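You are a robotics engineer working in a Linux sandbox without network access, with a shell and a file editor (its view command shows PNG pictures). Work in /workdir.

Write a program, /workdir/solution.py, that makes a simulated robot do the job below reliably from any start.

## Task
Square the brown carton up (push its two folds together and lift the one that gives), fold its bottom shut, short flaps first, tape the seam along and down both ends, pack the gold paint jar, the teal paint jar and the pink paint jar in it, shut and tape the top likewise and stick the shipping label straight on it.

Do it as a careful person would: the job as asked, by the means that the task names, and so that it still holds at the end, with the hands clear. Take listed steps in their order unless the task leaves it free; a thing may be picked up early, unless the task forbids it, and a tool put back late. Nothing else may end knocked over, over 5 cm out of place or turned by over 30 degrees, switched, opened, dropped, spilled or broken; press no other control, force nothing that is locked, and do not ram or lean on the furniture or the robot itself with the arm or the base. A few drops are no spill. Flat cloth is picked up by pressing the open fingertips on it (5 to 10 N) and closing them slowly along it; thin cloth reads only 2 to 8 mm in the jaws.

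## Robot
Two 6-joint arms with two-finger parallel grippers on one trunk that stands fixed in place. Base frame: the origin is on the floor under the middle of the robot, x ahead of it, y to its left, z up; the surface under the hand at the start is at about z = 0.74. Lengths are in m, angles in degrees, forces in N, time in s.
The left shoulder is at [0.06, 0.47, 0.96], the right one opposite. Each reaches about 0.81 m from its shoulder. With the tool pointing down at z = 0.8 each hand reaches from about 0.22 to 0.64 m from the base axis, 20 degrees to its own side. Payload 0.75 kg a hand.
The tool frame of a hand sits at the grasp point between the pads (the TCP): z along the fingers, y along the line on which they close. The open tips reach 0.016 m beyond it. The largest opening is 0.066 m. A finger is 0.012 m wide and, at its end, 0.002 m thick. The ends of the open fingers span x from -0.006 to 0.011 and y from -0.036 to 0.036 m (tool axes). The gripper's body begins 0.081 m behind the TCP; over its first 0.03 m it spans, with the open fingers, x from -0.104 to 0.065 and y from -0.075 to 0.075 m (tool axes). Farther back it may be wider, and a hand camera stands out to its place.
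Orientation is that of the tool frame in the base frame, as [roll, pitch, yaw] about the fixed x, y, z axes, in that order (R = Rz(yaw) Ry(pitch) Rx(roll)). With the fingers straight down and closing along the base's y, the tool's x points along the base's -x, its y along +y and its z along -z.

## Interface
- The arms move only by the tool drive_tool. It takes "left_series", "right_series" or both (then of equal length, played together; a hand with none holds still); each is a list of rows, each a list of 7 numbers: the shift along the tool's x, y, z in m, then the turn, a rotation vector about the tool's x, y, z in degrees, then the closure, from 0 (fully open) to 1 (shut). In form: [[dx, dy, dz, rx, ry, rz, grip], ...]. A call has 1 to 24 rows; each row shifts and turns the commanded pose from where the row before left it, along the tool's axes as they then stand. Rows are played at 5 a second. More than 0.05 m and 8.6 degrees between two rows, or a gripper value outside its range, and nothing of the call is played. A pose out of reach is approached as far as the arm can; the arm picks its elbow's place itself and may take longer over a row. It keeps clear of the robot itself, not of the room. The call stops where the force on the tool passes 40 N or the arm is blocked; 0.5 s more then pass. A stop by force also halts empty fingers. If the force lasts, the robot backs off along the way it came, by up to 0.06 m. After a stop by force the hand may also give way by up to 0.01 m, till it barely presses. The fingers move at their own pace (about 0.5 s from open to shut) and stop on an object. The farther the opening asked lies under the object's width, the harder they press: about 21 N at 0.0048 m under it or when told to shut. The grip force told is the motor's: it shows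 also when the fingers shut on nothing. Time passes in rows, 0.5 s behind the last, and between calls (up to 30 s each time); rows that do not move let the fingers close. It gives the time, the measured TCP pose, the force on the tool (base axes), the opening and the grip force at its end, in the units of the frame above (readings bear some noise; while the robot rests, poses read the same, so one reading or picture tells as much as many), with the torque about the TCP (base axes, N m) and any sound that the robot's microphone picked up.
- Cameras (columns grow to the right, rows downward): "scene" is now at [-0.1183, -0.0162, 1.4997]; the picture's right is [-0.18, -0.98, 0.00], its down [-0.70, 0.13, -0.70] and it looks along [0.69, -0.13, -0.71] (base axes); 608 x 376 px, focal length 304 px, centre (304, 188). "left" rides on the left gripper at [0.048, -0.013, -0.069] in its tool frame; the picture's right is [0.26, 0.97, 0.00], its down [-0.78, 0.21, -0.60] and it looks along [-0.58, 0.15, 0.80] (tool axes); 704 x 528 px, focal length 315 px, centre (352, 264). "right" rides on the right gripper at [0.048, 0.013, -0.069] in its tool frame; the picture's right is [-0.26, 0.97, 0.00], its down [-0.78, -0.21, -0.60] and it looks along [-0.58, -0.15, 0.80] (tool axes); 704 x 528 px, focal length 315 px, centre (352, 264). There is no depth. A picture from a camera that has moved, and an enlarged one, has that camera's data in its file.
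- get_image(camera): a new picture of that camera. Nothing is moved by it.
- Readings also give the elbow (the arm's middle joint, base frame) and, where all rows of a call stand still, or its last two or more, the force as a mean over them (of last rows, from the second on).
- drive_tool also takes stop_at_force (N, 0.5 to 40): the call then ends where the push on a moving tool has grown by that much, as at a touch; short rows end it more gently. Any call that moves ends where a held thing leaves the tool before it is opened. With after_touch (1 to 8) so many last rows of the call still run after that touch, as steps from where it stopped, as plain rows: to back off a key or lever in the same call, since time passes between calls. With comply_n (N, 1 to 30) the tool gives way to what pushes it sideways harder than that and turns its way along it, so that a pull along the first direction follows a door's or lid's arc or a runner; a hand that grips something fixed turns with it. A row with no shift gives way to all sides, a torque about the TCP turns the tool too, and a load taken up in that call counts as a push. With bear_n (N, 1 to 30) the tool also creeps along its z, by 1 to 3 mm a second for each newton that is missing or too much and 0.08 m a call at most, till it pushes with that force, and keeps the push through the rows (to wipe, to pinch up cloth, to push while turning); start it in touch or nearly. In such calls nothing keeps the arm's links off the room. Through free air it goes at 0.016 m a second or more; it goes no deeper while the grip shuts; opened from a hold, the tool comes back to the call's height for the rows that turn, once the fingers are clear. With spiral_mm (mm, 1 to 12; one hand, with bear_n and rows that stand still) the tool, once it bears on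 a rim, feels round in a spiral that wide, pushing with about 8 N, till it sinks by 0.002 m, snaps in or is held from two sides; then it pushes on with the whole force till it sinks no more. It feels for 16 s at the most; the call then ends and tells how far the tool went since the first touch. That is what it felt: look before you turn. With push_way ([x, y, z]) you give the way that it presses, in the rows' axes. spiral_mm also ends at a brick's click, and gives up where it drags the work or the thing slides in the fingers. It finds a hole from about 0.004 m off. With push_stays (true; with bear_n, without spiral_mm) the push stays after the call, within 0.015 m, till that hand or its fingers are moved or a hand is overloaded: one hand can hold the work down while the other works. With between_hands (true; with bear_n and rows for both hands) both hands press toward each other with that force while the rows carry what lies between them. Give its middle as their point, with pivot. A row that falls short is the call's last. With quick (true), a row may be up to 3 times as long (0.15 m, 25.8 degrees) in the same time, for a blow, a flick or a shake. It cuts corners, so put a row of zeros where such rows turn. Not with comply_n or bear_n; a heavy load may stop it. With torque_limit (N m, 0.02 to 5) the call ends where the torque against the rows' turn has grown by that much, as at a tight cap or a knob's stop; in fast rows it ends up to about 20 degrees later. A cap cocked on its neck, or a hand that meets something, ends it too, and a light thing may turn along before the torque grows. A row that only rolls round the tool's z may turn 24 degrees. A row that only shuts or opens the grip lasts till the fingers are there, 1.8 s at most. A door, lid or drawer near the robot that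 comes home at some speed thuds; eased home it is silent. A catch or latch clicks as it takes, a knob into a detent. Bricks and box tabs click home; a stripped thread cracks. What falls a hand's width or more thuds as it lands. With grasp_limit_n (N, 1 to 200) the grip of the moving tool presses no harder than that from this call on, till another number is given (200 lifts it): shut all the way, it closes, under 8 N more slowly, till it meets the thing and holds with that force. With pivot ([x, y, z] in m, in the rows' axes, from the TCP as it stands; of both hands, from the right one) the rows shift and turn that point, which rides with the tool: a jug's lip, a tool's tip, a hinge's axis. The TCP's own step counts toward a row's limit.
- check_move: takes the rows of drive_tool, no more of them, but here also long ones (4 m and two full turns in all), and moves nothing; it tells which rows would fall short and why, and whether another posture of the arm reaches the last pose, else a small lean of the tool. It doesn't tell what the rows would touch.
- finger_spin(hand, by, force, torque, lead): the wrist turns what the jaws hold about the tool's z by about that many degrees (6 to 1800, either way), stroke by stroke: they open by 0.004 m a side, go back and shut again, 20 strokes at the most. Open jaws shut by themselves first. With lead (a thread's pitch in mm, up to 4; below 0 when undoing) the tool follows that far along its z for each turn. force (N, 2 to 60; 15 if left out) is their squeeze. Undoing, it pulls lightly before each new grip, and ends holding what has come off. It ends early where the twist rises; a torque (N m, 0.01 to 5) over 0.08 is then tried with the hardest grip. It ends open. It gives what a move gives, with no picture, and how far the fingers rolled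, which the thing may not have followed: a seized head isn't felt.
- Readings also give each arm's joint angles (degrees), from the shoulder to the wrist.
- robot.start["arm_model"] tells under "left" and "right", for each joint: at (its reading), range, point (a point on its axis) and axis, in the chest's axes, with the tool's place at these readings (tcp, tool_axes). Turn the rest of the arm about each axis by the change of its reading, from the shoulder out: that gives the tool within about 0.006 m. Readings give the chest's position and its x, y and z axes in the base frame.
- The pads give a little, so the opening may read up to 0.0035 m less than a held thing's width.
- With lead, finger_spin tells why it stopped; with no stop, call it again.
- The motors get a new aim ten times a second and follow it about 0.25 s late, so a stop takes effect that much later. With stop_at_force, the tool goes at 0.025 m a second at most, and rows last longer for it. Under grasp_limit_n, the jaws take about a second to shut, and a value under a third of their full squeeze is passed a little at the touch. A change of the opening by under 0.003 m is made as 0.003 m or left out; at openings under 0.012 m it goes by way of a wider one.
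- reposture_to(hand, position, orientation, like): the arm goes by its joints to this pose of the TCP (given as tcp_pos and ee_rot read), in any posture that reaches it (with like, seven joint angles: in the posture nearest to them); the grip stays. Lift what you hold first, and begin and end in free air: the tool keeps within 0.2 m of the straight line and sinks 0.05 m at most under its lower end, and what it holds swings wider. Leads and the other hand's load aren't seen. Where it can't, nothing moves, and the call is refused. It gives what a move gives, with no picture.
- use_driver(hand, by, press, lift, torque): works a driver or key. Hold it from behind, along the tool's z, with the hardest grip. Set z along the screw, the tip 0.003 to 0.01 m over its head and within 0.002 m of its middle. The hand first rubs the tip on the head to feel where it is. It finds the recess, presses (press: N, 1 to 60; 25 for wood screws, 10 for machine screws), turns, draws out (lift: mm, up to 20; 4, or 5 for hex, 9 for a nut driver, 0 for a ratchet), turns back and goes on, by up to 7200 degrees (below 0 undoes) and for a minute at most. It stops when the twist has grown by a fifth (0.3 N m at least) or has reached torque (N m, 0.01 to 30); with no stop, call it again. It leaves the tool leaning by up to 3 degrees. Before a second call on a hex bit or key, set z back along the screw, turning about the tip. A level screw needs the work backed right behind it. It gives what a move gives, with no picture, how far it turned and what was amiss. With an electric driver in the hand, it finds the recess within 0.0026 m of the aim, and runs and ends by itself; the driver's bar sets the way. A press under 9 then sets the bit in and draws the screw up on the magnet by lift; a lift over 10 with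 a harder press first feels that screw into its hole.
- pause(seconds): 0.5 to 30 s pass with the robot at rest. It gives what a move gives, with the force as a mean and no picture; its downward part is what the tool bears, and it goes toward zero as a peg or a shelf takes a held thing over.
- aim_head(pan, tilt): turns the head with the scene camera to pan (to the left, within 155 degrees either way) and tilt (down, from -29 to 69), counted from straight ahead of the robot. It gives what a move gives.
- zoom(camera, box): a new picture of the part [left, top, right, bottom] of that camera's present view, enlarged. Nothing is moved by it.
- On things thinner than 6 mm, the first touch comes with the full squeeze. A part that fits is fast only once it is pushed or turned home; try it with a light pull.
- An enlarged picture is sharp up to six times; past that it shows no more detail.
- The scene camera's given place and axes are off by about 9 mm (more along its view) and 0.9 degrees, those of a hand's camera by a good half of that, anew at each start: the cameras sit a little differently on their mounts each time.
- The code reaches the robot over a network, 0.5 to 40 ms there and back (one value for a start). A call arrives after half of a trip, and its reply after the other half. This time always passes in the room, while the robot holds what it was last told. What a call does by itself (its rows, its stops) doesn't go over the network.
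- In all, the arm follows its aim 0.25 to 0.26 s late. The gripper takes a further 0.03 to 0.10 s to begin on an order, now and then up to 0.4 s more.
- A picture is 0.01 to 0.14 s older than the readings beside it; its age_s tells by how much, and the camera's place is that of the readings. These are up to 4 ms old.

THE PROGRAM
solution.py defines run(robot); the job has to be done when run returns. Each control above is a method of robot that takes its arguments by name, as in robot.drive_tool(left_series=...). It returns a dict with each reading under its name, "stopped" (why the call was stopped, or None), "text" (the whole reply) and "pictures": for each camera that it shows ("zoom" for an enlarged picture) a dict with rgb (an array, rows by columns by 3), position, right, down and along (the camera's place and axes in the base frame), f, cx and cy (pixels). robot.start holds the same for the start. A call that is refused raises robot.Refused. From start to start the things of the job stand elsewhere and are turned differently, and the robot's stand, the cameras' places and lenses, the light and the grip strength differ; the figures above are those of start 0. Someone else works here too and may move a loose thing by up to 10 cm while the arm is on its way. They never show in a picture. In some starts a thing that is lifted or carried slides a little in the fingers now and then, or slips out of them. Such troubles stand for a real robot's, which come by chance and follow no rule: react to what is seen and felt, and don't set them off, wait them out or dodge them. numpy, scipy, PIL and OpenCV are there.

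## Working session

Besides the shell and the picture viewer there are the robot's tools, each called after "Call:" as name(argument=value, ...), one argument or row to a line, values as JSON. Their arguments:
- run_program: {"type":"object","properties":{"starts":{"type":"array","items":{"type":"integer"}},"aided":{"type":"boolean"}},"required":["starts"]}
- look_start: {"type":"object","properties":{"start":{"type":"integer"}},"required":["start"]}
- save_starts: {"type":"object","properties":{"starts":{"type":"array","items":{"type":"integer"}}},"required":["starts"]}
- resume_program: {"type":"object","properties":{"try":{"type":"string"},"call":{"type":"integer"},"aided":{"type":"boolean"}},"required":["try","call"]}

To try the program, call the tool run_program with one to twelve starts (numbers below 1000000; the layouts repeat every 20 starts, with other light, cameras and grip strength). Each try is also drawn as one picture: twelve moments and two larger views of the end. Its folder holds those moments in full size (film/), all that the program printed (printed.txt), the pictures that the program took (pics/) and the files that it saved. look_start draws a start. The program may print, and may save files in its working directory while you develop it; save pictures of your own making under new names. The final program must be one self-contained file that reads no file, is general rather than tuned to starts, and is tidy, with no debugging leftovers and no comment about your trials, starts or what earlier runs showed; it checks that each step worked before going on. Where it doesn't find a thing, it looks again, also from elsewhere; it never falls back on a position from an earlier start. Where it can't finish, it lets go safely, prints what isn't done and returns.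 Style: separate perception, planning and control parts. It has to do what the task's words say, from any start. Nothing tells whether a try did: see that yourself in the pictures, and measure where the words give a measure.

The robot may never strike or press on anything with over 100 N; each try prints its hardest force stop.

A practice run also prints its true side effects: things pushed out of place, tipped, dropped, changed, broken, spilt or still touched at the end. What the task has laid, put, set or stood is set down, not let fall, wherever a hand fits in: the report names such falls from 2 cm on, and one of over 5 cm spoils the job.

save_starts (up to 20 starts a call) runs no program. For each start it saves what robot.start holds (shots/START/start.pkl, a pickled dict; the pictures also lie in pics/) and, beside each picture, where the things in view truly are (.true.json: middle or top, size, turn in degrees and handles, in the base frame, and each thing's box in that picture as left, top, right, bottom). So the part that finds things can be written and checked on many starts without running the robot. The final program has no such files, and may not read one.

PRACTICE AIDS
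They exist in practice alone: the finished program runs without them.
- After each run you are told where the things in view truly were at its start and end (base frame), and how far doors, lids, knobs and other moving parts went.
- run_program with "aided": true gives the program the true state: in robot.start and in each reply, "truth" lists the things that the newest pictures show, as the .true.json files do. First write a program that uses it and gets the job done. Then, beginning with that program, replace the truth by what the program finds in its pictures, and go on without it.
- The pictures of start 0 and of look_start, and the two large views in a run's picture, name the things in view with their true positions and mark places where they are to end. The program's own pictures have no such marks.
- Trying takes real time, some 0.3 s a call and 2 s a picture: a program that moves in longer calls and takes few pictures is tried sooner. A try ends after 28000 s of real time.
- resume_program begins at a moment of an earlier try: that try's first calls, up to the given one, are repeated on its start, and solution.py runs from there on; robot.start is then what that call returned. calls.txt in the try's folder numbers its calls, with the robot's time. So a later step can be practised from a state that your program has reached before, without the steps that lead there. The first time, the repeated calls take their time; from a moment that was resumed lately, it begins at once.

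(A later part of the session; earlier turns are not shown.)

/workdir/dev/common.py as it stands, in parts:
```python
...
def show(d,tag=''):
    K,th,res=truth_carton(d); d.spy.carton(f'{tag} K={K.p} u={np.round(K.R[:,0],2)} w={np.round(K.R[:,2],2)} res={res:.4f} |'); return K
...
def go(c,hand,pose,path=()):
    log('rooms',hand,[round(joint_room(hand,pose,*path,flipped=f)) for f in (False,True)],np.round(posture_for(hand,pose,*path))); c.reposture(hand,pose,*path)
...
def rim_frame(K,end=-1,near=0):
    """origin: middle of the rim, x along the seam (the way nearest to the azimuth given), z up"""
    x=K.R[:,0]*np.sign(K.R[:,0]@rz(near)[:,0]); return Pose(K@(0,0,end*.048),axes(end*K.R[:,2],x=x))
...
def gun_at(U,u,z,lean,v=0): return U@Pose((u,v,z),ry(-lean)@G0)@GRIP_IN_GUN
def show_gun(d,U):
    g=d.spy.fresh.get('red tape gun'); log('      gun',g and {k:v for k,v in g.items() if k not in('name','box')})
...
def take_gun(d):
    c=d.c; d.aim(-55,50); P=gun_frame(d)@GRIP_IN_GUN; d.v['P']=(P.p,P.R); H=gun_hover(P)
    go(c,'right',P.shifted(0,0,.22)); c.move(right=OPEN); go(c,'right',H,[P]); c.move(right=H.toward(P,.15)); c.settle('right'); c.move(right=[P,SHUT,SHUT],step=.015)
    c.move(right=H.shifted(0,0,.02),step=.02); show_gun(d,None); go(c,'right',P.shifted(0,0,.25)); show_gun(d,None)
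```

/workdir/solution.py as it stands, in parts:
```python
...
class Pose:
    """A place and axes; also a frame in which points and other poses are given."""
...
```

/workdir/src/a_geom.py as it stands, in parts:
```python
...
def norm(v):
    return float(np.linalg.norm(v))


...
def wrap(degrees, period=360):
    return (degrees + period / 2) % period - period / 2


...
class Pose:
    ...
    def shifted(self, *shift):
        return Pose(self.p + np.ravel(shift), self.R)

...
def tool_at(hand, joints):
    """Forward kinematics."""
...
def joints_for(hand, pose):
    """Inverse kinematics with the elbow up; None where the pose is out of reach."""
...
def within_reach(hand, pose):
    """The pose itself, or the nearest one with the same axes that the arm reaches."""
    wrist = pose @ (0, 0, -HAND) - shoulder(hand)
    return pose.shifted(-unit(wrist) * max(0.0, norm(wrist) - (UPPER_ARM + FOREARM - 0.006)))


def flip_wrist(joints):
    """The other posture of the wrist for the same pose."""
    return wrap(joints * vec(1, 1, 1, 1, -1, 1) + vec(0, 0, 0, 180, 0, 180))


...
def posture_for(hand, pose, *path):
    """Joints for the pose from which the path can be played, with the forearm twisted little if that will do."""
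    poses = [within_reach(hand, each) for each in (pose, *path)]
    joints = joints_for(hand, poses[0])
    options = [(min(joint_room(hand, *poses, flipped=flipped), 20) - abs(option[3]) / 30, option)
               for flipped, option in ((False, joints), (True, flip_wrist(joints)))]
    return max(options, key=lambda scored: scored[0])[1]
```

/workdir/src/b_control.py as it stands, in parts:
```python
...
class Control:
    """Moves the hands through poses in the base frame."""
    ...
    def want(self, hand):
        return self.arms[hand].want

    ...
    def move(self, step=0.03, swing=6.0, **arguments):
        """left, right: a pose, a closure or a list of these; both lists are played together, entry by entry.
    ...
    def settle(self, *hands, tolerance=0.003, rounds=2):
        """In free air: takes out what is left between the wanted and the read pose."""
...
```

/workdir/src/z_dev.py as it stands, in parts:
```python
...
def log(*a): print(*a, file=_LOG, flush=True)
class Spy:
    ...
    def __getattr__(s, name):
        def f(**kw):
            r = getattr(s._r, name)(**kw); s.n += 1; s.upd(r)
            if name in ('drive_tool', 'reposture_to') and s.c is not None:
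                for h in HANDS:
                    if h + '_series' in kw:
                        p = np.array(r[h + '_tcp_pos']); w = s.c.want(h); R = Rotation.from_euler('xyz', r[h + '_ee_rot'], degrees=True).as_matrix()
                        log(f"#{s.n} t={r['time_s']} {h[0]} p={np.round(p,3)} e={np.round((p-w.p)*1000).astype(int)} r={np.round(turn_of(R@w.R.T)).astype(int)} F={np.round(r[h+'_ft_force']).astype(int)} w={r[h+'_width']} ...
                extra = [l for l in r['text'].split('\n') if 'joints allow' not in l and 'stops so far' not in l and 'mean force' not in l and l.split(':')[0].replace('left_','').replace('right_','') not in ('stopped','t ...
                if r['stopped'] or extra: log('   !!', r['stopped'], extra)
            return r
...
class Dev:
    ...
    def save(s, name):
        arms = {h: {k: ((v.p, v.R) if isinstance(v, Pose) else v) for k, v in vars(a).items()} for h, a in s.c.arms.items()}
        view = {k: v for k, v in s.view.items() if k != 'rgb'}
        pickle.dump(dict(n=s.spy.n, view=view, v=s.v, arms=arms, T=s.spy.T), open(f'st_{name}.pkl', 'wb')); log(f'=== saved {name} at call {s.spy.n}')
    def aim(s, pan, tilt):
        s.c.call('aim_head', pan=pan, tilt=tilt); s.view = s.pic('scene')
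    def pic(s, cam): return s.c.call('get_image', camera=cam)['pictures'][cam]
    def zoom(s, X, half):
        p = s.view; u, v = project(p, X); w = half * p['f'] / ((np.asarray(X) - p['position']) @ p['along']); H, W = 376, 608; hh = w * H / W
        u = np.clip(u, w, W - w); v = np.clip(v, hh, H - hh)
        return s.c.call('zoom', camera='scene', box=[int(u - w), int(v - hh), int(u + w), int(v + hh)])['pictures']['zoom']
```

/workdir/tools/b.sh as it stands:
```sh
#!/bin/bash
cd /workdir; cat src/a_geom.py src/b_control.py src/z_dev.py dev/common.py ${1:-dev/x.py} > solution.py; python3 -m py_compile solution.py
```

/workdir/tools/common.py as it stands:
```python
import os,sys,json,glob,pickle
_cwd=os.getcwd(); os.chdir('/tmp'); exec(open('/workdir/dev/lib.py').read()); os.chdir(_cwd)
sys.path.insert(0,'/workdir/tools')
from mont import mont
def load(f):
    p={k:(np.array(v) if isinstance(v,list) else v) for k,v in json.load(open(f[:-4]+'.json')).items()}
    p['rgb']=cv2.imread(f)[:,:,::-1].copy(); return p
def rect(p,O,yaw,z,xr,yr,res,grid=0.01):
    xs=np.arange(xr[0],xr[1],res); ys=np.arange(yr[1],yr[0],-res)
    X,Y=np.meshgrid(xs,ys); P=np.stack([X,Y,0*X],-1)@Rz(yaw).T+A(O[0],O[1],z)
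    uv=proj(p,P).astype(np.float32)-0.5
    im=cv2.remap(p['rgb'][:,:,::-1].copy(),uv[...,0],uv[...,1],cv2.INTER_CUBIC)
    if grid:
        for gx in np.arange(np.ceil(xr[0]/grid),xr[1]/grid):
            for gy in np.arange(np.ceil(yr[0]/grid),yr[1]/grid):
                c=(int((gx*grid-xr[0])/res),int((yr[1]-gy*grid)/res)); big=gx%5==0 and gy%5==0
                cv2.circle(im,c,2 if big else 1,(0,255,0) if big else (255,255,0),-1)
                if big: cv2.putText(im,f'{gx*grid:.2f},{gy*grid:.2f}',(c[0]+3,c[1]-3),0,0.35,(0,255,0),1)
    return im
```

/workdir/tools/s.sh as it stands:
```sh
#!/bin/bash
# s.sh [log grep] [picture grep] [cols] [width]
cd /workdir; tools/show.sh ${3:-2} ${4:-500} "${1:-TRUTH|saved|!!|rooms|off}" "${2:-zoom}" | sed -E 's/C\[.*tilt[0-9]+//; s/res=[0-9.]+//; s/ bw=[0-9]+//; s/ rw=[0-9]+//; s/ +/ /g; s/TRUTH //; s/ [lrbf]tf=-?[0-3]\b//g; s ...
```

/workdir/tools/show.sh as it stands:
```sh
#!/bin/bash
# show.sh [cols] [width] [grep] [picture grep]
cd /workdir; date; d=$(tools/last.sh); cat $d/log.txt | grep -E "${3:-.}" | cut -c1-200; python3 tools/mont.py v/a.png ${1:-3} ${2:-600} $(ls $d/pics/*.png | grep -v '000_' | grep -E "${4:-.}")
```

Call:
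resume_program(
  try="052_start10",
  call=157,
  aided=true,
)

```text
start 10: the program crashed; ended at 376 s after 20 calls; force stops 0; side effects: order carton back bottom is still touched; order carton front bottom is still touched; order gun is still touched; picture: runs/053_start10/film.png
truly, at the start (base frame, m): brown carton middle [0.402, 0.021, 0.742], turned -88.0 degrees; gold paint jar middle [0.402, 0.213, 0.772], turned -104.0 degrees; brown carton inside top [0.36, 0.02, 0.818], turned -88.0 degrees; teal paint jar middle [0.441, 0.288, 0.772], turned -21.0 degrees; pink paint jar middle [0.544, 0.166, 0.772], turned 41.0 degrees; shipping label middle [0.601, 0.278, 0.815], turned -87.0 degrees; brown carton back bottom flap middle [0.32, -0.131, 0.751], turned to 0.0 degrees (shut 90.0, open 0.0); brown carton back wall middle [0.406, -0.129, 0.751], turned to 178.0 degrees (shut 90.0, open 0.0); brown carton front bottom flap middle [0.316, 0.019, 0.742], turned to 0.0 degrees (shut 90.0, open 0.0); brown carton left bottom flap middle [0.319, 0.054, 0.748], turned to 0.0 degrees (shut 90.0, open 0.0); brown carton left wall middle [0.401, 0.056, 0.748], turned to 2.0 degrees (shut 90.0, open 0.0); brown carton back top flap middle [0.492, -0.127, 0.751], turned to 0.0 degrees (shut 90.0, open 0.0); brown carton front top flap middle [0.488, 0.023, 0.742], turned to 0.0 degrees (shut 90.0, open 0.0); brown carton left top flap middle [0.484, 0.058, 0.748], turned to 0.0 degrees (shut 90.0, open 0.0); purple t-shirt middle [0.449, 0.453, 0.761], its own corners (two of the hem, then the upper outer ends) [[0.406, 0.445, 0.745], [0.392, 0.472, 0.742], [0.435, 0.408, 0.741], [0.392, 0.527, 0.741]], the middle of its top edge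 [0.488, 0.442, 0.746], 27% lying open; label feeder middle [0.627, 0.279, 0.777], turned -87.0 degrees
truly, at the end (base frame, m): brown carton middle [0.308, -0.101, 0.863], turned -47.0 degrees; brown carton inside top [0.363, -0.049, 0.906], turned -47.0 degrees; teal paint jar middle [0.502, 0.326, 0.772], turned -21.0 degrees; pink paint jar middle [0.554, 0.181, 0.772], turned 31.0 degrees; shipping label middle [0.601, 0.278, 0.815], turned -87.0 degrees; brown carton left bottom flap middle [0.314, 0.002, 0.907], turned to 90.0 degrees (shut 90.0, open 0.0); brown carton front bottom flap middle [0.335, -0.075, 0.912], turned to 90.3 degrees (shut 90.0, open 0.0); brown carton back bottom flap middle [0.396, -0.027, 0.914], turned to 87.8 degrees (shut 90.0, open 0.0); red tape gun middle [0.485, -0.405, 0.841], turned 5.0 degrees; brown carton left wall middle [0.29, 0.031, 0.863], turned to 87.4 degrees (shut 90.0, open 0.0); brown carton back wall middle [0.425, -0.001, 0.865], turned to 92.6 degrees (shut 90.0, open 0.0); brown carton right bottom flap middle [0.417, -0.104, 0.909], turned to 90.1 degrees (shut 90.0, open 0.0); brown carton right wall middle [0.442, -0.133, 0.866], turned to 87.4 degrees (shut 90.0, open 0.0); brown carton left top flap middle [0.292, 0.03, 0.78], turned to 1.0 degrees (shut 90.0, open 0.0); brown carton front top flap middle [0.314, -0.097, 0.777], turned to 9.8 degrees (shut 90.0, open 0.0); brown carton back top flap middle [0.427, -0.001, 0.779], turned to -1.7 degrees (shut 90.0, open 0.0)
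truly, parts that move: brown carton back bottom flap turns from 90 (shut) to 0 (open) degrees: 0 at the start, -1.4 to 90.3 on the way, 87.8 at the end; brown carton back wall turns from 90 (shut) to 0 (open) degrees: 178 at the start, 92.5 to 178 on the way, 92.6 at the end; brown carton front bottom flap turns from 90 (shut) to 0 (open) degrees: 0 at the start, -2.8 to 90.4 on the way, 90.3 at the end; brown carton left bottom flap turns from 90 (shut) to 0 (open) degrees: 0 at the start, 0 to 96.4 on the way, 90 at the end; brown carton left wall turns from 90 (shut) to 0 (open) degrees: 2 at the start, 2 to 87.5 on the way, 87.4 at the end; brown carton back top flap turns from 90 (shut) to 0 (open) degrees: 0 at the start, -1.7 to 5.3 on the way, -1.7 at the end; brown carton front top flap turns from 90 (shut) to 0 (open) degrees: 0 at the start, -0.7 to 9.8 on the way, 9.8 at the end; brown carton left top flap turns from 90 (shut) to 0 (open) degrees: 0 at the start, 0 to 1 on the way, 1 at the end
Traceback (most recent call last):
  File "solution.py", line 520, in run
    take_gun(d)
    ~~~~~~~~^^^
  File "solution.py", line 501, in take_gun
    c.move(right=H.shifted(0,0,.02),step=.02); show_gun(d,None); go(c,'right',P.shifted(0,0,.25)); show_gun(d,None)
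                                                                 ~~^^^^^^^^^^^^^^^^^^^^^^^^^^^^^^
  File "solution.py", line 409, in go
    log('rooms',hand,[round(joint_room(hand,pose,*path,flipped=f)) for f in (False,True)],np.round(posture_for(hand,pose,*path))); c.reposture(hand,pose,*path)
                                                                                                                                   ~~~~~~~~~~~^^^^^^^^^^^^^^^^^
  File "solution.py", line 308, in reposture
    self.call("reposture_to", hand=hand, position=pose.p.tolist(), orientation=orientation.tolist(),
    ~~~~~~~~~^^^^^^^^^^^^^^^^^^^^^^^^^^^^^^^^^^^^^^^^^^^^^^^^^^^^^^^^^^^^^^^^^^^^^^^^^^^^^^^^^^^^^^^
  File "solution.py", line 244, in call
    reply = getattr(self.robot, name)(**arguments)
  File "solution.py", line 326, in f
    r = getattr(s._r, name)(**kw); s.n += 1; s.upd(r)
Refused: it found no way there; nothing moved
```

```bash
cd /workdir; tools/s.sh '#|TRUTH|saved|!!|gun|rooms' zoom 2 500 | cut -c1-200; tail -8 runs/053_start10/calls.txt | cut -c1-250
```

```text
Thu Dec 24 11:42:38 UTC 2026
 start K=[ 0.3715 -0.042 0.864 ] u=[-0.71 0.71 0. ] w=[ 0. 0. -1.] | bbf=-1 fbf=-1 lbf=89 lw=88 rbf=89
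rooms left [48, -9] [ 46. 16. 82. 6. 52. -11.]
rooms right [25, 12] [ 67. -7. 114. -17. 44. -149.]
#160 t=350.1 l p=[0.414 0.067 0.974] e=[-1 0 1] r=[0 0 0] F=[1 0 5] w=0.0 g=17 room=52
#160 t=350.1 r p=[ 0.267 -0.101 0.973] e=[0 0 1] r=[0 0 0] F=[0 2 5] w=0.0 g=16 room=29
#161 t=352.4 l p=[0.394 0.045 0.976] e=[ 9 8 -1] r=[1 0 1] F=[-4 14 -3] w=0.0 g=17 room=52
#161 t=352.4 r p=[ 0.288 -0.078 0.967] e=[-3 -1 -1] r=[0 1 0] F=[-10 -13 -2] w=0.0 g=16 room=26
 flap (0, 15) K=[ 0.3749 -0.0394 0.8647] u=[-0.73 0.68 -0. ] w=[ 0.01 0.01 -1. ] | bbf=19 fbf=12 lbf=89 lw=87 rbf=89 rt
#162 t=354.9 l p=[0.369 0.018 0.953] e=[10 7 4] r=[ 0 -1 0] F=[6 2 7] w=0.0 g=17 room=49
#162 t=354.9 r p=[ 0.31 -0.054 0.954] e=[-3 1 2] r=[0 0 0] F=[ -9 -14 4] w=0.0 g=16 room=24
 flap (30, 45, 60) K=[ 0.3785 -0.0382 0.864 ] u=[-0.69 0.72 -0. ] w=[ 0. 0. -1.] | bbf=68 btf=5 fbf=45 lbf=89 lw=87 rbf=89 rt
#163 t=356.8 l p=[0.363 0.012 0.929] e=[6 2 7] r=[ 0 -1 0] F=[2 2 9] w=0.0 g=17 room=47
#163 t=356.8 r p=[ 0.319 -0.047 0.938] e=[0 2 9] r=[ 1 -1 0] F=[-2 0 11] w=0.0 g=17 room=25
 flap (75, 90) K=[ 0.3795 -0.0377 0.864 ] u=[-0.7 0.72 -0. ] w=[-0. -0. -1.] | bbf=90 btf=5 fbf=72 lbf=90 lw=87 rbf=90
#164 t=357.9 l p=[0.362 0.01 0.929] e=[4 1 9] r=[ 0 -1 0] F=[ 3 1 12] w=0.0 g=17 room=47
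#164 t=357.9 r p=[ 0.32 -0.047 0.926] e=[1 2 9] r=[ 1 -1 0] F=[-1 0 13] w=0.0 g=16 room=27
 pressed K=[ 0.3783 -0.039 0.864 ] u=[-0.7 0.72 -0. ] w=[-0. -0. -1.] | bbf=90 btf=4 fbf=90 lbf=90 lw=87 rbf=90 
#165 t=361.4 l p=[0.357 0. 0.93 ] e=[17 9 19] r=[-1 -1 2] F=[ 4 16 24] w=0.048 g=0 room=45
 left over seam K=[ 0.3765 -0.0407 0.864 ] u=[-0.69 0.72 -0. ] w=[-0. -0. -1.] | bbf=86 fbf=90 lbf=90 lw=87 rbf=90
#167 t=364.0 r p=[ 0.283 -0.086 1.087] e=[0 0 2] r=[0 0 0] F=[ 0 1 -6] w=0.0 g=16 room=19
 RES left holds K=[ 0.3669 -0.05 0.8643] u=[-0.68 0.73 -0.01] w=[ 0.02 0. -1. ] | bbf=88 fbf=90 ftf=9 lbf=90 lw=87 r
=== saved held at call 168
rooms right [54, -3] [ 7. -12. 124. -2. 38. 4.]
#172 t=369.5 r p=[ 0.43 -0.43 0.976] e=[ 0 1 -5] r=[0 1 0] F=[ 4 2 -4] w=0.066 g=0 room=54
rooms right [1, 36] [ 7. 10. 142. 12. -9. -10.]
#174 t=372.2 r p=[ 0.432 -0.431 0.812] e=[1 0 0] r=[0 0 0] F=[-6 -2 4] w=0.066 g=0 room=4
#175 t=374.4 r p=[ 0.432 -0.431 0.762] e=[2 0 1] r=[0 0 0] F=[-9 0 6] w=0.022 g=22 room=1
#176 t=376.3 r p=[ 0.427 -0.43 0.835] e=[-4 0 -6] r=[0 1 0] F=[11 2 -9] w=0.0217 g=22 room=17
 gun {'centre': [0.485, -0.405, 0.841], 'size': [0.307, 0.125, 0.058], 'yaw': 5.0, 'tilt': 1, 'foot_top_z': [0.809, 0.873], 'handles': [[0.393, -0.43, 0.842]]}
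rooms right [58, -3] [ 7. -14. 120. -2. 44. 4.]
169 365.6 s aim_head
170 365.6 s get_image
171 368.3 s reposture_to
172 369.5 s drive_tool
173 371.1 s reposture_to
174 372.2 s drive_tool
175 374.4 s drive_tool
176 376.3 s drive_tool
```

View /workdir/v/a.png

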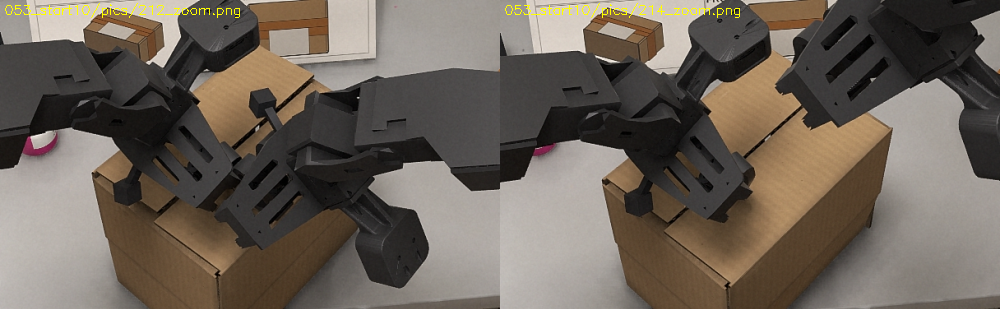

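```bash
cd /workdir; python3 - <<'E'
s=open('src/b_control.py').read()
s+='''
    def joints(self, hand):
        """The joints of the wanted pose, in the posture that the arm is in."""
        read = np.delete(self.reading[hand + "_joint angles"], 2)
        joints = joints_for(hand, within_reach(hand, self.want(hand)))
        return min((joints, flip_wrist(joints)), key=lambda option: norm(wrap(option - read)))

    def glide(self, hand, pose, *path, **arguments):
        """Goes to the pose with the joints turning evenly, into a posture from which the path can be played."""
        first, last = self.joints(hand), posture_for(hand, pose, *path)
        count = int(np.ceil(np.abs(last - first).max() / 5 + 1e-9))
        way = [tool_at(hand, first + (last - first) * (k + 1) / count) for k in range(count - 1)]
        return self.move(**{hand: way + [pose]}, **arguments)
'''
open('src/b_control.py','w').write(s)
s=open('dev/common.py').read()
s=s.replace("show_gun(d,None); go(c,'right',P.shifted(0,0,.25)); show_gun(d,None)","show_gun(d,None); c.glide('right',P.shifted(0,0,.25)); show_gun(d,None); log(c.reading['right_joint angles'])")
open('dev/common.py','w').write(s)
E
cat > dev/x.py <<'E'
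def run(robot):
    d=Dev(robot,'/workdir/runs/053_start10/st_held.pkl'); c=d.c
    K=show(d,'start'); U=rim_frame(K,near=-45); d.v['U']=(U.p,U.R)
    take_gun(d)
    c.glide('right',gun_at(U,.19,.06,-10),gun_at(U,.15,-.05,-10)); show_gun(d,U); log(c.reading['right_joint angles']); d.aim(-15,45)
    c.move(right=gun_at(U,.16,-.05,-10),step=.02,swing=4); c.settle('right'); show(d,'gun'); d.zoom(U@(.1,0,.0),.2); d.pic('right'); d.pic('left'); d.save('gun')
E
tools/b.sh; sed -i "s/if r\['stopped'\] or extra: log/if r['stopped'] or any(extra): log/" src/z_dev.py; tools/b.sh; python3 tools/dry.py; grep -E 'rooms|!!' /tmp/dry/log.txt; cat tools/dry.py | head -50
```

```text
call 5 flipped right
rooms right [54, -3] [  7. -12. 124.  -2.  38.   4.]
rooms right [1, 36] [  7.  10. 142.  12.  -9. -10.]
"""dry.py [state.pkl]: runs solution.py on a kinematic stub (static truth); prints low joint rooms"""
import sys,os,pickle,runpy,numpy as np
from scipy.spatial.transform import Rotation as Ro
os.makedirs('/tmp/dry',exist_ok=True); os.chdir('/tmp/dry')
S=runpy.run_path('/workdir/solution.py'); Pose=S['Pose']
class Fake:
    class Refused(Exception): pass
    def __init__(s,st):
        s.T=list(st['T'].values()); s.P={h:Pose(*st['arms'][h]['want']) for h in S['HANDS']}; s.g={h:0 for h in s.P}; s.n=0; s.f={h:False for h in s.P}
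        s.view=dict(st['view'],rgb=np.zeros((376,608,3),np.uint8)); s.start=s.r()
    def r(s):
        o=dict(time_s=0,stopped=None,text='',truth=s.T,pictures={k:s.view for k in('scene','left','right','zoom')})
        for h,P in s.P.items(): o.update({h+'_tcp_pos':list(P.p),h+'_ee_rot':list(Ro.from_matrix(P.R).as_euler('xyz',degrees=True)),h+'_ft_force':[0,0,0],h+'_ft_torque':[0,0,0],h+'_width':max(.004,.066*(1-s.g[h])),h+'_gripper_force':20*s.g[h]})
        return o
    def __getattr__(s,name):
        def f(**k):
            s.n+=1
            if name=='drive_tool':
                for h in s.P:
                    path=[]
                    for r in k.get(h+'_series',[]): s.P[h]=s.P[h]@Pose(r[:3],S['turn'](r[3:6])); s.g[h]=r[6]; path.append(s.P[h])
                    if path:
                        room=S['joint_room'](h,*path,flipped=s.f[h])
                        if room<10 or max(S['norm'](S['within_reach'](h,P).p-P.p) for P in path)>0 or min(S['joints_for'](h,P)[2] for P in path)<30: print('call',s.n,h,'room',round(room),np.round(path[-1].p,3),S['joints_for'](h,path[-1]))
            if name=='reposture_to':
                s.P[k['hand']]=Pose(k['position'],Ro.from_euler('xyz',k['orientation'],degrees=True).as_matrix()); s.f[k['hand']]=k['like'][5]<0
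                if s.f[k['hand']]: print('call',s.n,'flipped',k['hand'])
            return s.r()
        return f
import re
st=sys.argv[1] if len(sys.argv)>1 else re.findall(r"Dev\(robot,'([^']+)'",open('/workdir/solution.py').read())[-1]
R=Fake(pickle.load(open(st,'rb'))); S['run'](R); print('dry ok',R.n,'calls')Traceback (most recent call last):
  File "/workdir/tools/dry.py", line 32, in <module>
    R=Fake(pickle.load(open(st,'rb'))); S['run'](R); print('dry ok',R.n,'calls')
                                        ~~~~~~~~^^^
  File "/workdir/solution.py", line 518, in run
    take_gun(d)
    ~~~~~~~~^^^
  File "/workdir/solution.py", line 514, in take_gun
    c.move(right=H.shifted(0,0,.02),step=.02); show_gun(d,None); c.glide('right',P.shifted(0,0,.25)); show_gun(d,None); log(c.reading['right_joint angles'])
                                                                 ~~~~~~~^^^^^^^^^^^^^^^^^^^^^^^^^^^^
  File "/workdir/solution.py", line 320, in glide
    first, last = self.joints(hand), posture_for(hand, pose, *path)
                  ~~~~~~~~~~~^^^^^^
  File "/workdir/solution.py", line 314, in joints
    read = np.delete(self.reading[hand + "_joint angles"], 2)
                     ~~~~~~~~~~~~^^^^^^^^^^^^^^^^^^^^^^^^
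KeyError: 'right_joint angles'
```

```bash
cd /workdir; cat > tools/dry.py <<'E'
"""dry.py [state.pkl]: runs solution.py on a kinematic stub (static truth); prints low joint rooms"""
import sys,os,pickle,runpy,numpy as np
from scipy.spatial.transform import Rotation as Ro
os.makedirs('/tmp/dry',exist_ok=True); os.chdir('/tmp/dry')
S=runpy.run_path('/workdir/solution.py'); Pose=S['Pose']; wrap=S['wrap']; JR=S['JOINT_RANGE']
def near(h,P,j0):
    j=S['joints_for'](h,S['within_reach'](h,P))
    return min((j0+wrap(o-j0) for o in (j,S['flip_wrist'](j))),key=lambda o:np.linalg.norm(o-j0))
class Fake:
    class Refused(Exception): pass
    def __init__(s,st):
        s.T=list(st['T'].values()); s.P={h:Pose(*st['arms'][h]['want']) for h in S['HANDS']}; s.g={h:st['arms'][h]['grip'] for h in s.P}; s.n=0
        s.j={h:np.array(st['j'][h]) if 'j' in st else S['posture_for'](h,s.P[h]) for h in s.P}
        s.view=dict(st['view'],rgb=np.zeros((376,608,3),np.uint8)); s.start=s.r()
    def r(s):
        o=dict(time_s=0,stopped=None,text='',truth=s.T,pictures={k:s.view for k in('scene','left','right','zoom')})
        for h,P in s.P.items(): o.update({h+'_joint angles':list(np.insert(s.j[h],2,0)),h+'_tcp_pos':list(P.p),h+'_ee_rot':list(Ro.from_matrix(P.R).as_euler('xyz',degrees=True)),h+'_ft_force':[0,0,0],h+'_ft_torque':[0,0,0],h+'_width':max(.004,.066*(1-s.g[h])),h+'_gripper_force':20*s.g[h]})
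        return o
    def __getattr__(s,name):
        def f(**k):
            s.n+=1
            if name=='drive_tool':
                for h in s.P:
                    room=180; far=0
                    for r in k.get(h+'_series',[]):
                        s.P[h]=s.P[h]@Pose(r[:3],S['turn'](r[3:6])); s.g[h]=r[6]; s.j[h]=near(h,s.P[h],s.j[h])
                        room=min(room,np.minimum(s.j[h]-JR[:,0],JR[:,1]-s.j[h]).min()); far=max(far,S['norm'](S['within_reach'](h,s.P[h]).p-s.P[h].p))
                    if room<10 or far>0 or s.j[h][2]<30: print('call',s.n,h,'room',round(room),'far',round(far,3),np.round(s.P[h].p,3),np.round(s.j[h]))
            if name=='reposture_to':
                s.P[k['hand']]=Pose(k['position'],Ro.from_euler('xyz',k['orientation'],degrees=True).as_matrix()); s.j[k['hand']]=np.delete(k['like'],2)
            return s.r()
        return f
import re
st=sys.argv[1] if len(sys.argv)>1 else re.findall(r"Dev\(robot,'([^']+)'",open('/workdir/solution.py').read())[-1]
R=Fake(pickle.load(open(st,'rb'))); S['run'](R); print('dry ok',R.n,'calls')
E
sed -i "s/pickle.dump(dict(n=s.spy.n,/pickle.dump(dict(j={h: np.delete(s.c.reading[h + '_joint angles'], 2) for h in HANDS}, n=s.spy.n,/" src/z_dev.py; tools/b.sh; python3 tools/dry.py; grep -E 'rooms|!!|^\[' /tmp/dry/log.txt
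```

```text
dry ok 19 calls
rooms right [54, -3] [  7. -12. 124.  -2.  38.   4.]
rooms right [1, 36] [  7.  10. 142.  12.  -9. -10.]
[np.float64(6.791732178707548), np.float64(-15.886185187053513), np.float64(0.0), np.float64(119.28104624574573), np.float64(-2.273993339905388), np.float64(44.62262204598676), np.float64(4.2540747284319025)]
[np.float64(16.596665031610627), np.float64(3.685626559582346), np.float64(0.0), np.float64(83.51640594126138), np.float64(42.74611808152201), np.float64(42.98358214779458), np.float64(140.27221493126459)]
```

Call:
resume_program(
  try="053_start10",
  call=168,
  aided=true,
)

```text
start 10: the program ran to its end; ended at 392 s after 19 calls; force stops 0; side effects: order carton back bottom is still touched; order carton front bottom is still touched; order gun is still touched; picture: runs/054_start10/film.png
truly, at the start (base frame, m): brown carton middle [0.402, 0.021, 0.742], turned -88.0 degrees; gold paint jar middle [0.402, 0.213, 0.772], turned -104.0 degrees; brown carton inside top [0.36, 0.02, 0.818], turned -88.0 degrees; teal paint jar middle [0.441, 0.288, 0.772], turned -21.0 degrees; pink paint jar middle [0.544, 0.166, 0.772], turned 41.0 degrees; shipping label middle [0.601, 0.278, 0.815], turned -87.0 degrees; brown carton back bottom flap middle [0.32, -0.131, 0.751], turned to 0.0 degrees (shut 90.0, open 0.0); brown carton back wall middle [0.406, -0.129, 0.751], turned to 178.0 degrees (shut 90.0, open 0.0); brown carton front bottom flap middle [0.316, 0.019, 0.742], turned to 0.0 degrees (shut 90.0, open 0.0); brown carton left bottom flap middle [0.319, 0.054, 0.748], turned to 0.0 degrees (shut 90.0, open 0.0); brown carton left wall middle [0.401, 0.056, 0.748], turned to 2.0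 degrees (shut 90.0, open 0.0); brown carton back top flap middle [0.492, -0.127, 0.751], turned to 0.0 degrees (shut 90.0, open 0.0); brown carton front top flap middle [0.488, 0.023, 0.742], turned to 0.0 degrees (shut 90.0, open 0.0); brown carton left top flap middle [0.484, 0.058, 0.748], turned to 0.0 degrees (shut 90.0, open 0.0); purple t-shirt middle [0.449, 0.453, 0.761], its own corners (two of the hem, then the upper outer ends) [[0.406, 0.445, 0.745], [0.392, 0.472, 0.742], [0.435, 0.408, 0.741], [0.392, 0.527, 0.741]], the middle of its top edge [0.488, 0.442, 0.746], 27% lying open; label feeder middle [0.627, 0.279, 0.777], turned -87.0 degrees
truly, at the end (base frame, m): brown carton middle [0.307, -0.102, 0.863], turned -47.0 degrees; gold paint jar middle [0.337, 0.337, 0.772], turned -93.0 degrees; brown carton inside top [0.363, -0.049, 0.906], turned -47.0 degrees; teal paint jar middle [0.502, 0.326, 0.772], turned -21.0 degrees; shipping label middle [0.601, 0.278, 0.815], turned -87.0 degrees; brown carton left bottom flap middle [0.314, 0.001, 0.907], turned to 90.0 degrees (shut 90.0, open 0.0); brown carton front bottom flap middle [0.334, -0.076, 0.911], turned to 90.3 degrees (shut 90.0, open 0.0); brown carton back bottom flap middle [0.395, -0.028, 0.914], turned to 87.8 degrees (shut 90.0, open 0.0); red tape gun middle [0.528, -0.212, 0.994], turned 89.0 degrees; brown carton left wall middle [0.29, 0.03, 0.863], turned to 87.4 degrees (shut 90.0, open 0.0); brown carton back wall middle [0.424, -0.002, 0.865], turned to 92.6 degrees (shut 90.0, open 0.0); brown carton right bottom flap middle [0.416, -0.105, 0.909], turned to 90.1 degrees (shut 90.0, open 0.0); brown carton right wall middle [0.442, -0.134, 0.865], turned to 87.4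 degrees (shut 90.0, open 0.0); brown carton left top flap middle [0.292, 0.03, 0.78], turned to 1.0 degrees (shut 90.0, open 0.0); brown carton front top flap middle [0.314, -0.097, 0.777], turned to 10.1 degrees (shut 90.0, open 0.0); brown carton back top flap middle [0.427, -0.001, 0.779], turned to -1.8 degrees (shut 90.0, open 0.0)
truly, parts that move: brown carton back bottom flap turns from 90 (shut) to 0 (open) degrees: 0 at the start, -1.4 to 90.3 on the way, 87.8 at the end; brown carton back wall turns from 90 (shut) to 0 (open) degrees: 178 at the start, 92.5 to 178 on the way, 92.6 at the end; brown carton front bottom flap turns from 90 (shut) to 0 (open) degrees: 0 at the start, -1.3 to 90.4 on the way, 90.3 at the end; brown carton left bottom flap turns from 90 (shut) to 0 (open) degrees: 0 at the start, 0 to 90.1 on the way, 90 at the end; brown carton left wall turns from 90 (shut) to 0 (open) degrees: 2 at the start, 2 to 87.5 on the way, 87.4 at the end; brown carton back top flap turns from 90 (shut) to 0 (open) degrees: 0 at the start, -1.8 to 5.3 on the way, -1.8 at the end; brown carton front top flap turns from 90 (shut) to 0 (open) degrees: 0 at the start, -0.7 to 10.1 on the way, 10.1 at the end; brown carton left top flap turns from 90 (shut) to 0 (open) degrees: 0 at the start, 0 to 1 on the way, 1 at the end
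```

```bash
cd /workdir; tools/s.sh '#|TRUTH|saved|!!|gun|rooms' 'zoom|right|left' 3 520 | cut -c1-200
```

```text
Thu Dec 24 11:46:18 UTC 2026
 start K=[ 0.3669 -0.05 0.8643] u=[-0.68 0.73 -0.01] w=[ 0.02 0. -1. ] | bbf=88 fbf=90 ftf=9 lbf=90 lw=87 rbf=90
rooms right [54, -3] [ 7. -12. 124. -2. 38. 4.]
#172 t=369.5 r p=[ 0.431 -0.429 0.977] e=[ 0 1 -4] r=[0 1 0] F=[ 4 2 -3] w=0.066 g=0 room=54
rooms right [1, 36] [ 7. 10. 142. 12. -9. -10.]
#174 t=372.3 r p=[ 0.432 -0.431 0.812] e=[ 1 -1 0] r=[0 0 0] F=[-6 -2 5] w=0.066 g=0 room=4
#175 t=374.4 r p=[ 0.432 -0.43 0.762] e=[2 0 1] r=[0 0 0] F=[-10 0 4] w=0.022 g=22 room=1
#176 t=376.3 r p=[ 0.427 -0.43 0.834] e=[-4 0 -6] r=[0 2 0] F=[ 8 3 -11] w=0.0217 g=22 room=17
 gun {'centre': [0.485, -0.405, 0.84], 'size': [0.307, 0.125, 0.058], 'yaw': 5.0, 'tilt': 1, 'foot_top_z': [0.808, 0.873], 'handles': [[0.393, -0.43, 0.842]]}
#177 t=379.4 r p=[ 0.428 -0.433 1.003] e=[-2 -2 -8] r=[0 1 0] F=[ 2 -1 -12] w=0.0217 g=22 room=58
 gun {'centre': [0.488, -0.409, 1.002], 'size': [0.307, 0.125, 0.058], 'yaw': 4.0, 'tilt': 8, 'foot_top_z': [0.952, 1.052], 'handles': [[0.396, -0.433, 1.015]]}
#178 t=384.7 r p=[ 0.532 -0.261 1.135] e=[ 0 -2 -8] r=[0 1 0] F=[-11 -3 -9] w=0.0217 g=22 room=54
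#179 t=386.6 r p=[ 0.542 -0.234 1.162] e=[ 0 -2 -7] r=[0 1 0] F=[-12 -4 -12] w=0.0217 g=22 room=35
 gun {'centre': [0.547, -0.235, 1.099], 'size': [0.307, 0.125, 0.058], 'yaw': 90.0, 'tilt': 98, 'foot_top_z': [0.935, 1.262], 'handles': [[0.536, -0.241, 1.193]]}
#182 t=390.2 r p=[ 0.522 -0.21 1.053] e=[ 0 -1 -6] r=[-1 1 0] F=[2 0 1] w=0.0217 g=22 room=60
#183 t=390.9 r p=[ 0.522 -0.21 1.055] e=[-1 0 -3] r=[0 0 0] F=[ 6 2 -7] w=0.0217 g=22 room=60
#184 t=391.6 r p=[ 0.523 -0.21 1.058] e=[ 0 0 -1] r=[0 0 0] F=[ 1 -1 -10] w=0.0217 g=22 room=60
 gun K=[ 0.3657 -0.052 0.8641] u=[-0.68 0.73 -0.01] w=[ 0.02 0. -1. ] | bbf=88 fbf=90 ftf=10 lbf=90 lw=87 rbf=90
=== saved gun at call 187
```

View /workdir/v/a.png

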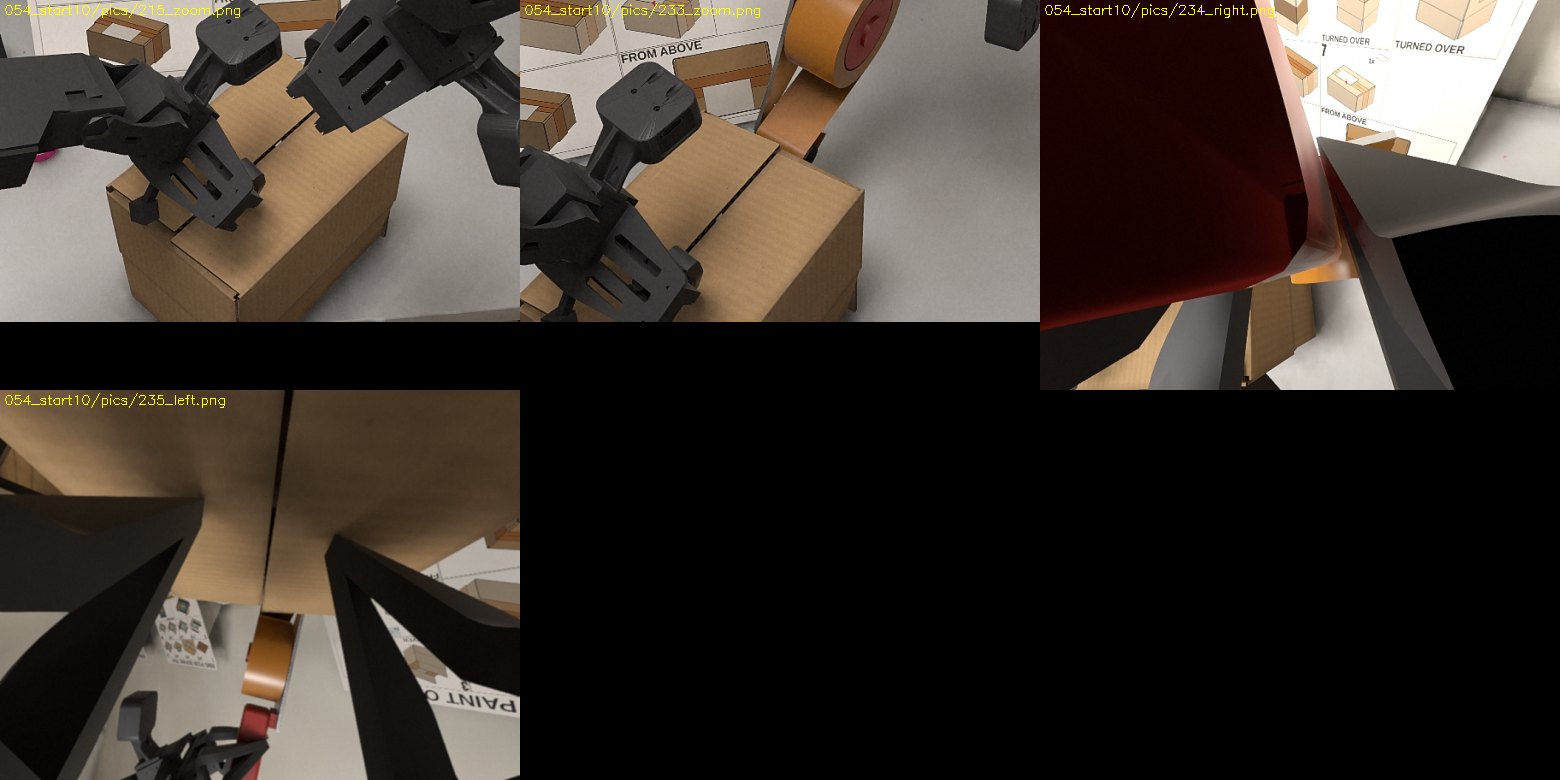

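```bash
cd /workdir
cat > dev/x.py <<'E'
def run(robot):
    d=Dev(robot,'/workdir/runs/054_start10/st_gun.pkl'); c=d.c
    K=show(d,'start'); U=rim_frame(K,near=-45)
    G=lambda u,z,l:gun_at(U,u,z,l,v=-.022)
    def tell(tag):
        show(d,tag); log('    things',[n for n in d.spy.fresh if 'carton' not in n], {k:v for k,v in d.spy.fresh.get('red tape gun',{}).items() if k in('centre','yaw','tilt','handles')})
    c.move(right=G(.15,-.05,-10),step=.01); d.zoom(U@(.1,0,.0),.13); tell('near')
    for u in (.135,.125,.115,.105):
        c.move(right=G(u,-.05,-10),step=.005); tell(f'u {u}')
    d.zoom(U@(.1,0,.0),.13); d.save('wall')
    for z in (-.03,-.01):
        c.move(right=G(.11,z,-10),step=.005); tell(f'z {z}')
    c.move(right=[G(.11,.005,-10),G(.1,.012,-10)],step=.005); tell('edge'); d.zoom(U@(.1,0,.0),.13)
    c.move(right=G(.08,.008,-10),step=.005); tell('top'); d.zoom(U@(.1,0,.0),.13)
    c.move(right=G(.04,.008,-10),step=.005); tell('top2'); d.zoom(U@(.1,0,.0),.13); d.pic('left'); d.save('top')
E
tools/b.sh; python3 tools/dry.py
```

```text
dry ok 16 calls
```

Call:
resume_program(
  try="054_start10",
  call=187,
  aided=true,
)

```text
start 10: the program ran to its end; ended at 407 s after 16 calls; force stops 0; side effects: order carton back bottom is still touched; order carton front bottom is still touched; order gun is still touched; picture: runs/055_start10/film.png
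truly, at the start (base frame, m): brown carton middle [0.402, 0.021, 0.742], turned -88.0 degrees; gold paint jar middle [0.402, 0.213, 0.772], turned -104.0 degrees; brown carton inside top [0.36, 0.02, 0.818], turned -88.0 degrees; teal paint jar middle [0.441, 0.288, 0.772], turned -21.0 degrees; pink paint jar middle [0.544, 0.166, 0.772], turned 41.0 degrees; shipping label middle [0.601, 0.278, 0.815], turned -87.0 degrees; brown carton back bottom flap middle [0.32, -0.131, 0.751], turned to 0.0 degrees (shut 90.0, open 0.0); brown carton back wall middle [0.406, -0.129, 0.751], turned to 178.0 degrees (shut 90.0, open 0.0); brown carton front bottom flap middle [0.316, 0.019, 0.742], turned to 0.0 degrees (shut 90.0, open 0.0); brown carton left bottom flap middle [0.319, 0.054, 0.748], turned to 0.0 degrees (shut 90.0, open 0.0); brown carton left wall middle [0.401, 0.056, 0.748], turned to 2.0 degrees (shut 90.0, open 0.0); brown carton back top flap middle [0.492, -0.127, 0.751], turned to 0.0 degrees (shut 90.0, open 0.0); brown carton front top flap middle [0.488, 0.023, 0.742], turned to 0.0 degrees (shut 90.0, open 0.0); brown carton left top flap middle [0.484, 0.058, 0.748], turned to 0.0 degrees (shut 90.0, open 0.0); purple t-shirt middle [0.449, 0.453, 0.761], its own corners (two of the hem, then the upper outer ends) [[0.406, 0.445, 0.745], [0.392, 0.472, 0.742], [0.435, 0.408, 0.741], [0.392, 0.527, 0.741]], the middle of its top edge [0.488, 0.442, 0.746], 27% lying open; label feeder middle [0.627, 0.279, 0.777], turned -87.0 degrees
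truly, at the end (base frame, m): brown carton middle [0.309, -0.102, 0.863], turned -44.0 degrees; gold paint jar middle [0.337, 0.337, 0.772], turned -93.0 degrees; brown carton inside top [0.362, -0.047, 0.905], turned -44.0 degrees; teal paint jar middle [0.502, 0.326, 0.772], turned -21.0 degrees; shipping label middle [0.601, 0.278, 0.815], turned -87.0 degrees; brown carton left bottom flap middle [0.31, 0.001, 0.907], turned to 90.0 degrees (shut 90.0, open 0.0); brown carton front bottom flap middle [0.335, -0.075, 0.911], turned to 90.3 degrees (shut 90.0, open 0.0); brown carton back bottom flap middle [0.393, -0.024, 0.913], turned to 87.9 degrees (shut 90.0, open 0.0); red tape gun middle [0.428, -0.139, 1.058], turned 83.0 degrees; brown carton left wall middle [0.284, 0.029, 0.863], turned to 87.5 degrees (shut 90.0, open 0.0); brown carton back wall middle [0.42, 0.004, 0.864], turned to 92.5 degrees (shut 90.0, open 0.0); brown carton right bottom flap middle [0.418, -0.1, 0.907], turned to 90.2 degrees (shut 90.0, open 0.0); brown carton right wall middle [0.445, -0.127, 0.863], turned to 87.5 degrees (shut 90.0, open 0.0); brown carton left top flap middle [0.285, 0.029, 0.781], turned to 1.0 degrees (shut 90.0, open 0.0); brown carton front top flap middle [0.314, -0.097, 0.777], turned to 10.6 degrees (shut 90.0, open 0.0); brown carton back top flap middle [0.422, 0.005, 0.778], turned to -1.9 degrees (shut 90.0, open 0.0)
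truly, parts that move: brown carton back bottom flap turns from 90 (shut) to 0 (open) degrees: 0 at the start, 0 to 88 on the way, 87.9 at the end; brown carton back wall turns from 90 (shut) to 0 (open) degrees: 178 at the start, 92.5 to 178 on the way, 92.5 at the end; brown carton front bottom flap turns from 90 (shut) to 0 (open) degrees: 0 at the start, 0 to 90.3 on the way, 90.3 at the end; brown carton left bottom flap turns from 90 (shut) to 0 (open) degrees: 0 at the start, 0 to 90 on the way, 90 at the end; brown carton left wall turns from 90 (shut) to 0 (open) degrees: 2 at the start, 2 to 87.5 on the way, 87.5 at the end; brown carton back top flap turns from 90 (shut) to 0 (open) degrees: 0 at the start, -1.9 to 0 on the way, -1.9 at the end; brown carton front top flap turns from 90 (shut) to 0 (open) degrees: 0 at the start, 0 to 10.6 on the way, 10.6 at the end; brown carton left top flap turns from 90 (shut) to 0 (open) degrees: 0 at the start, 0 to 1 on the way, 1 at the end
```

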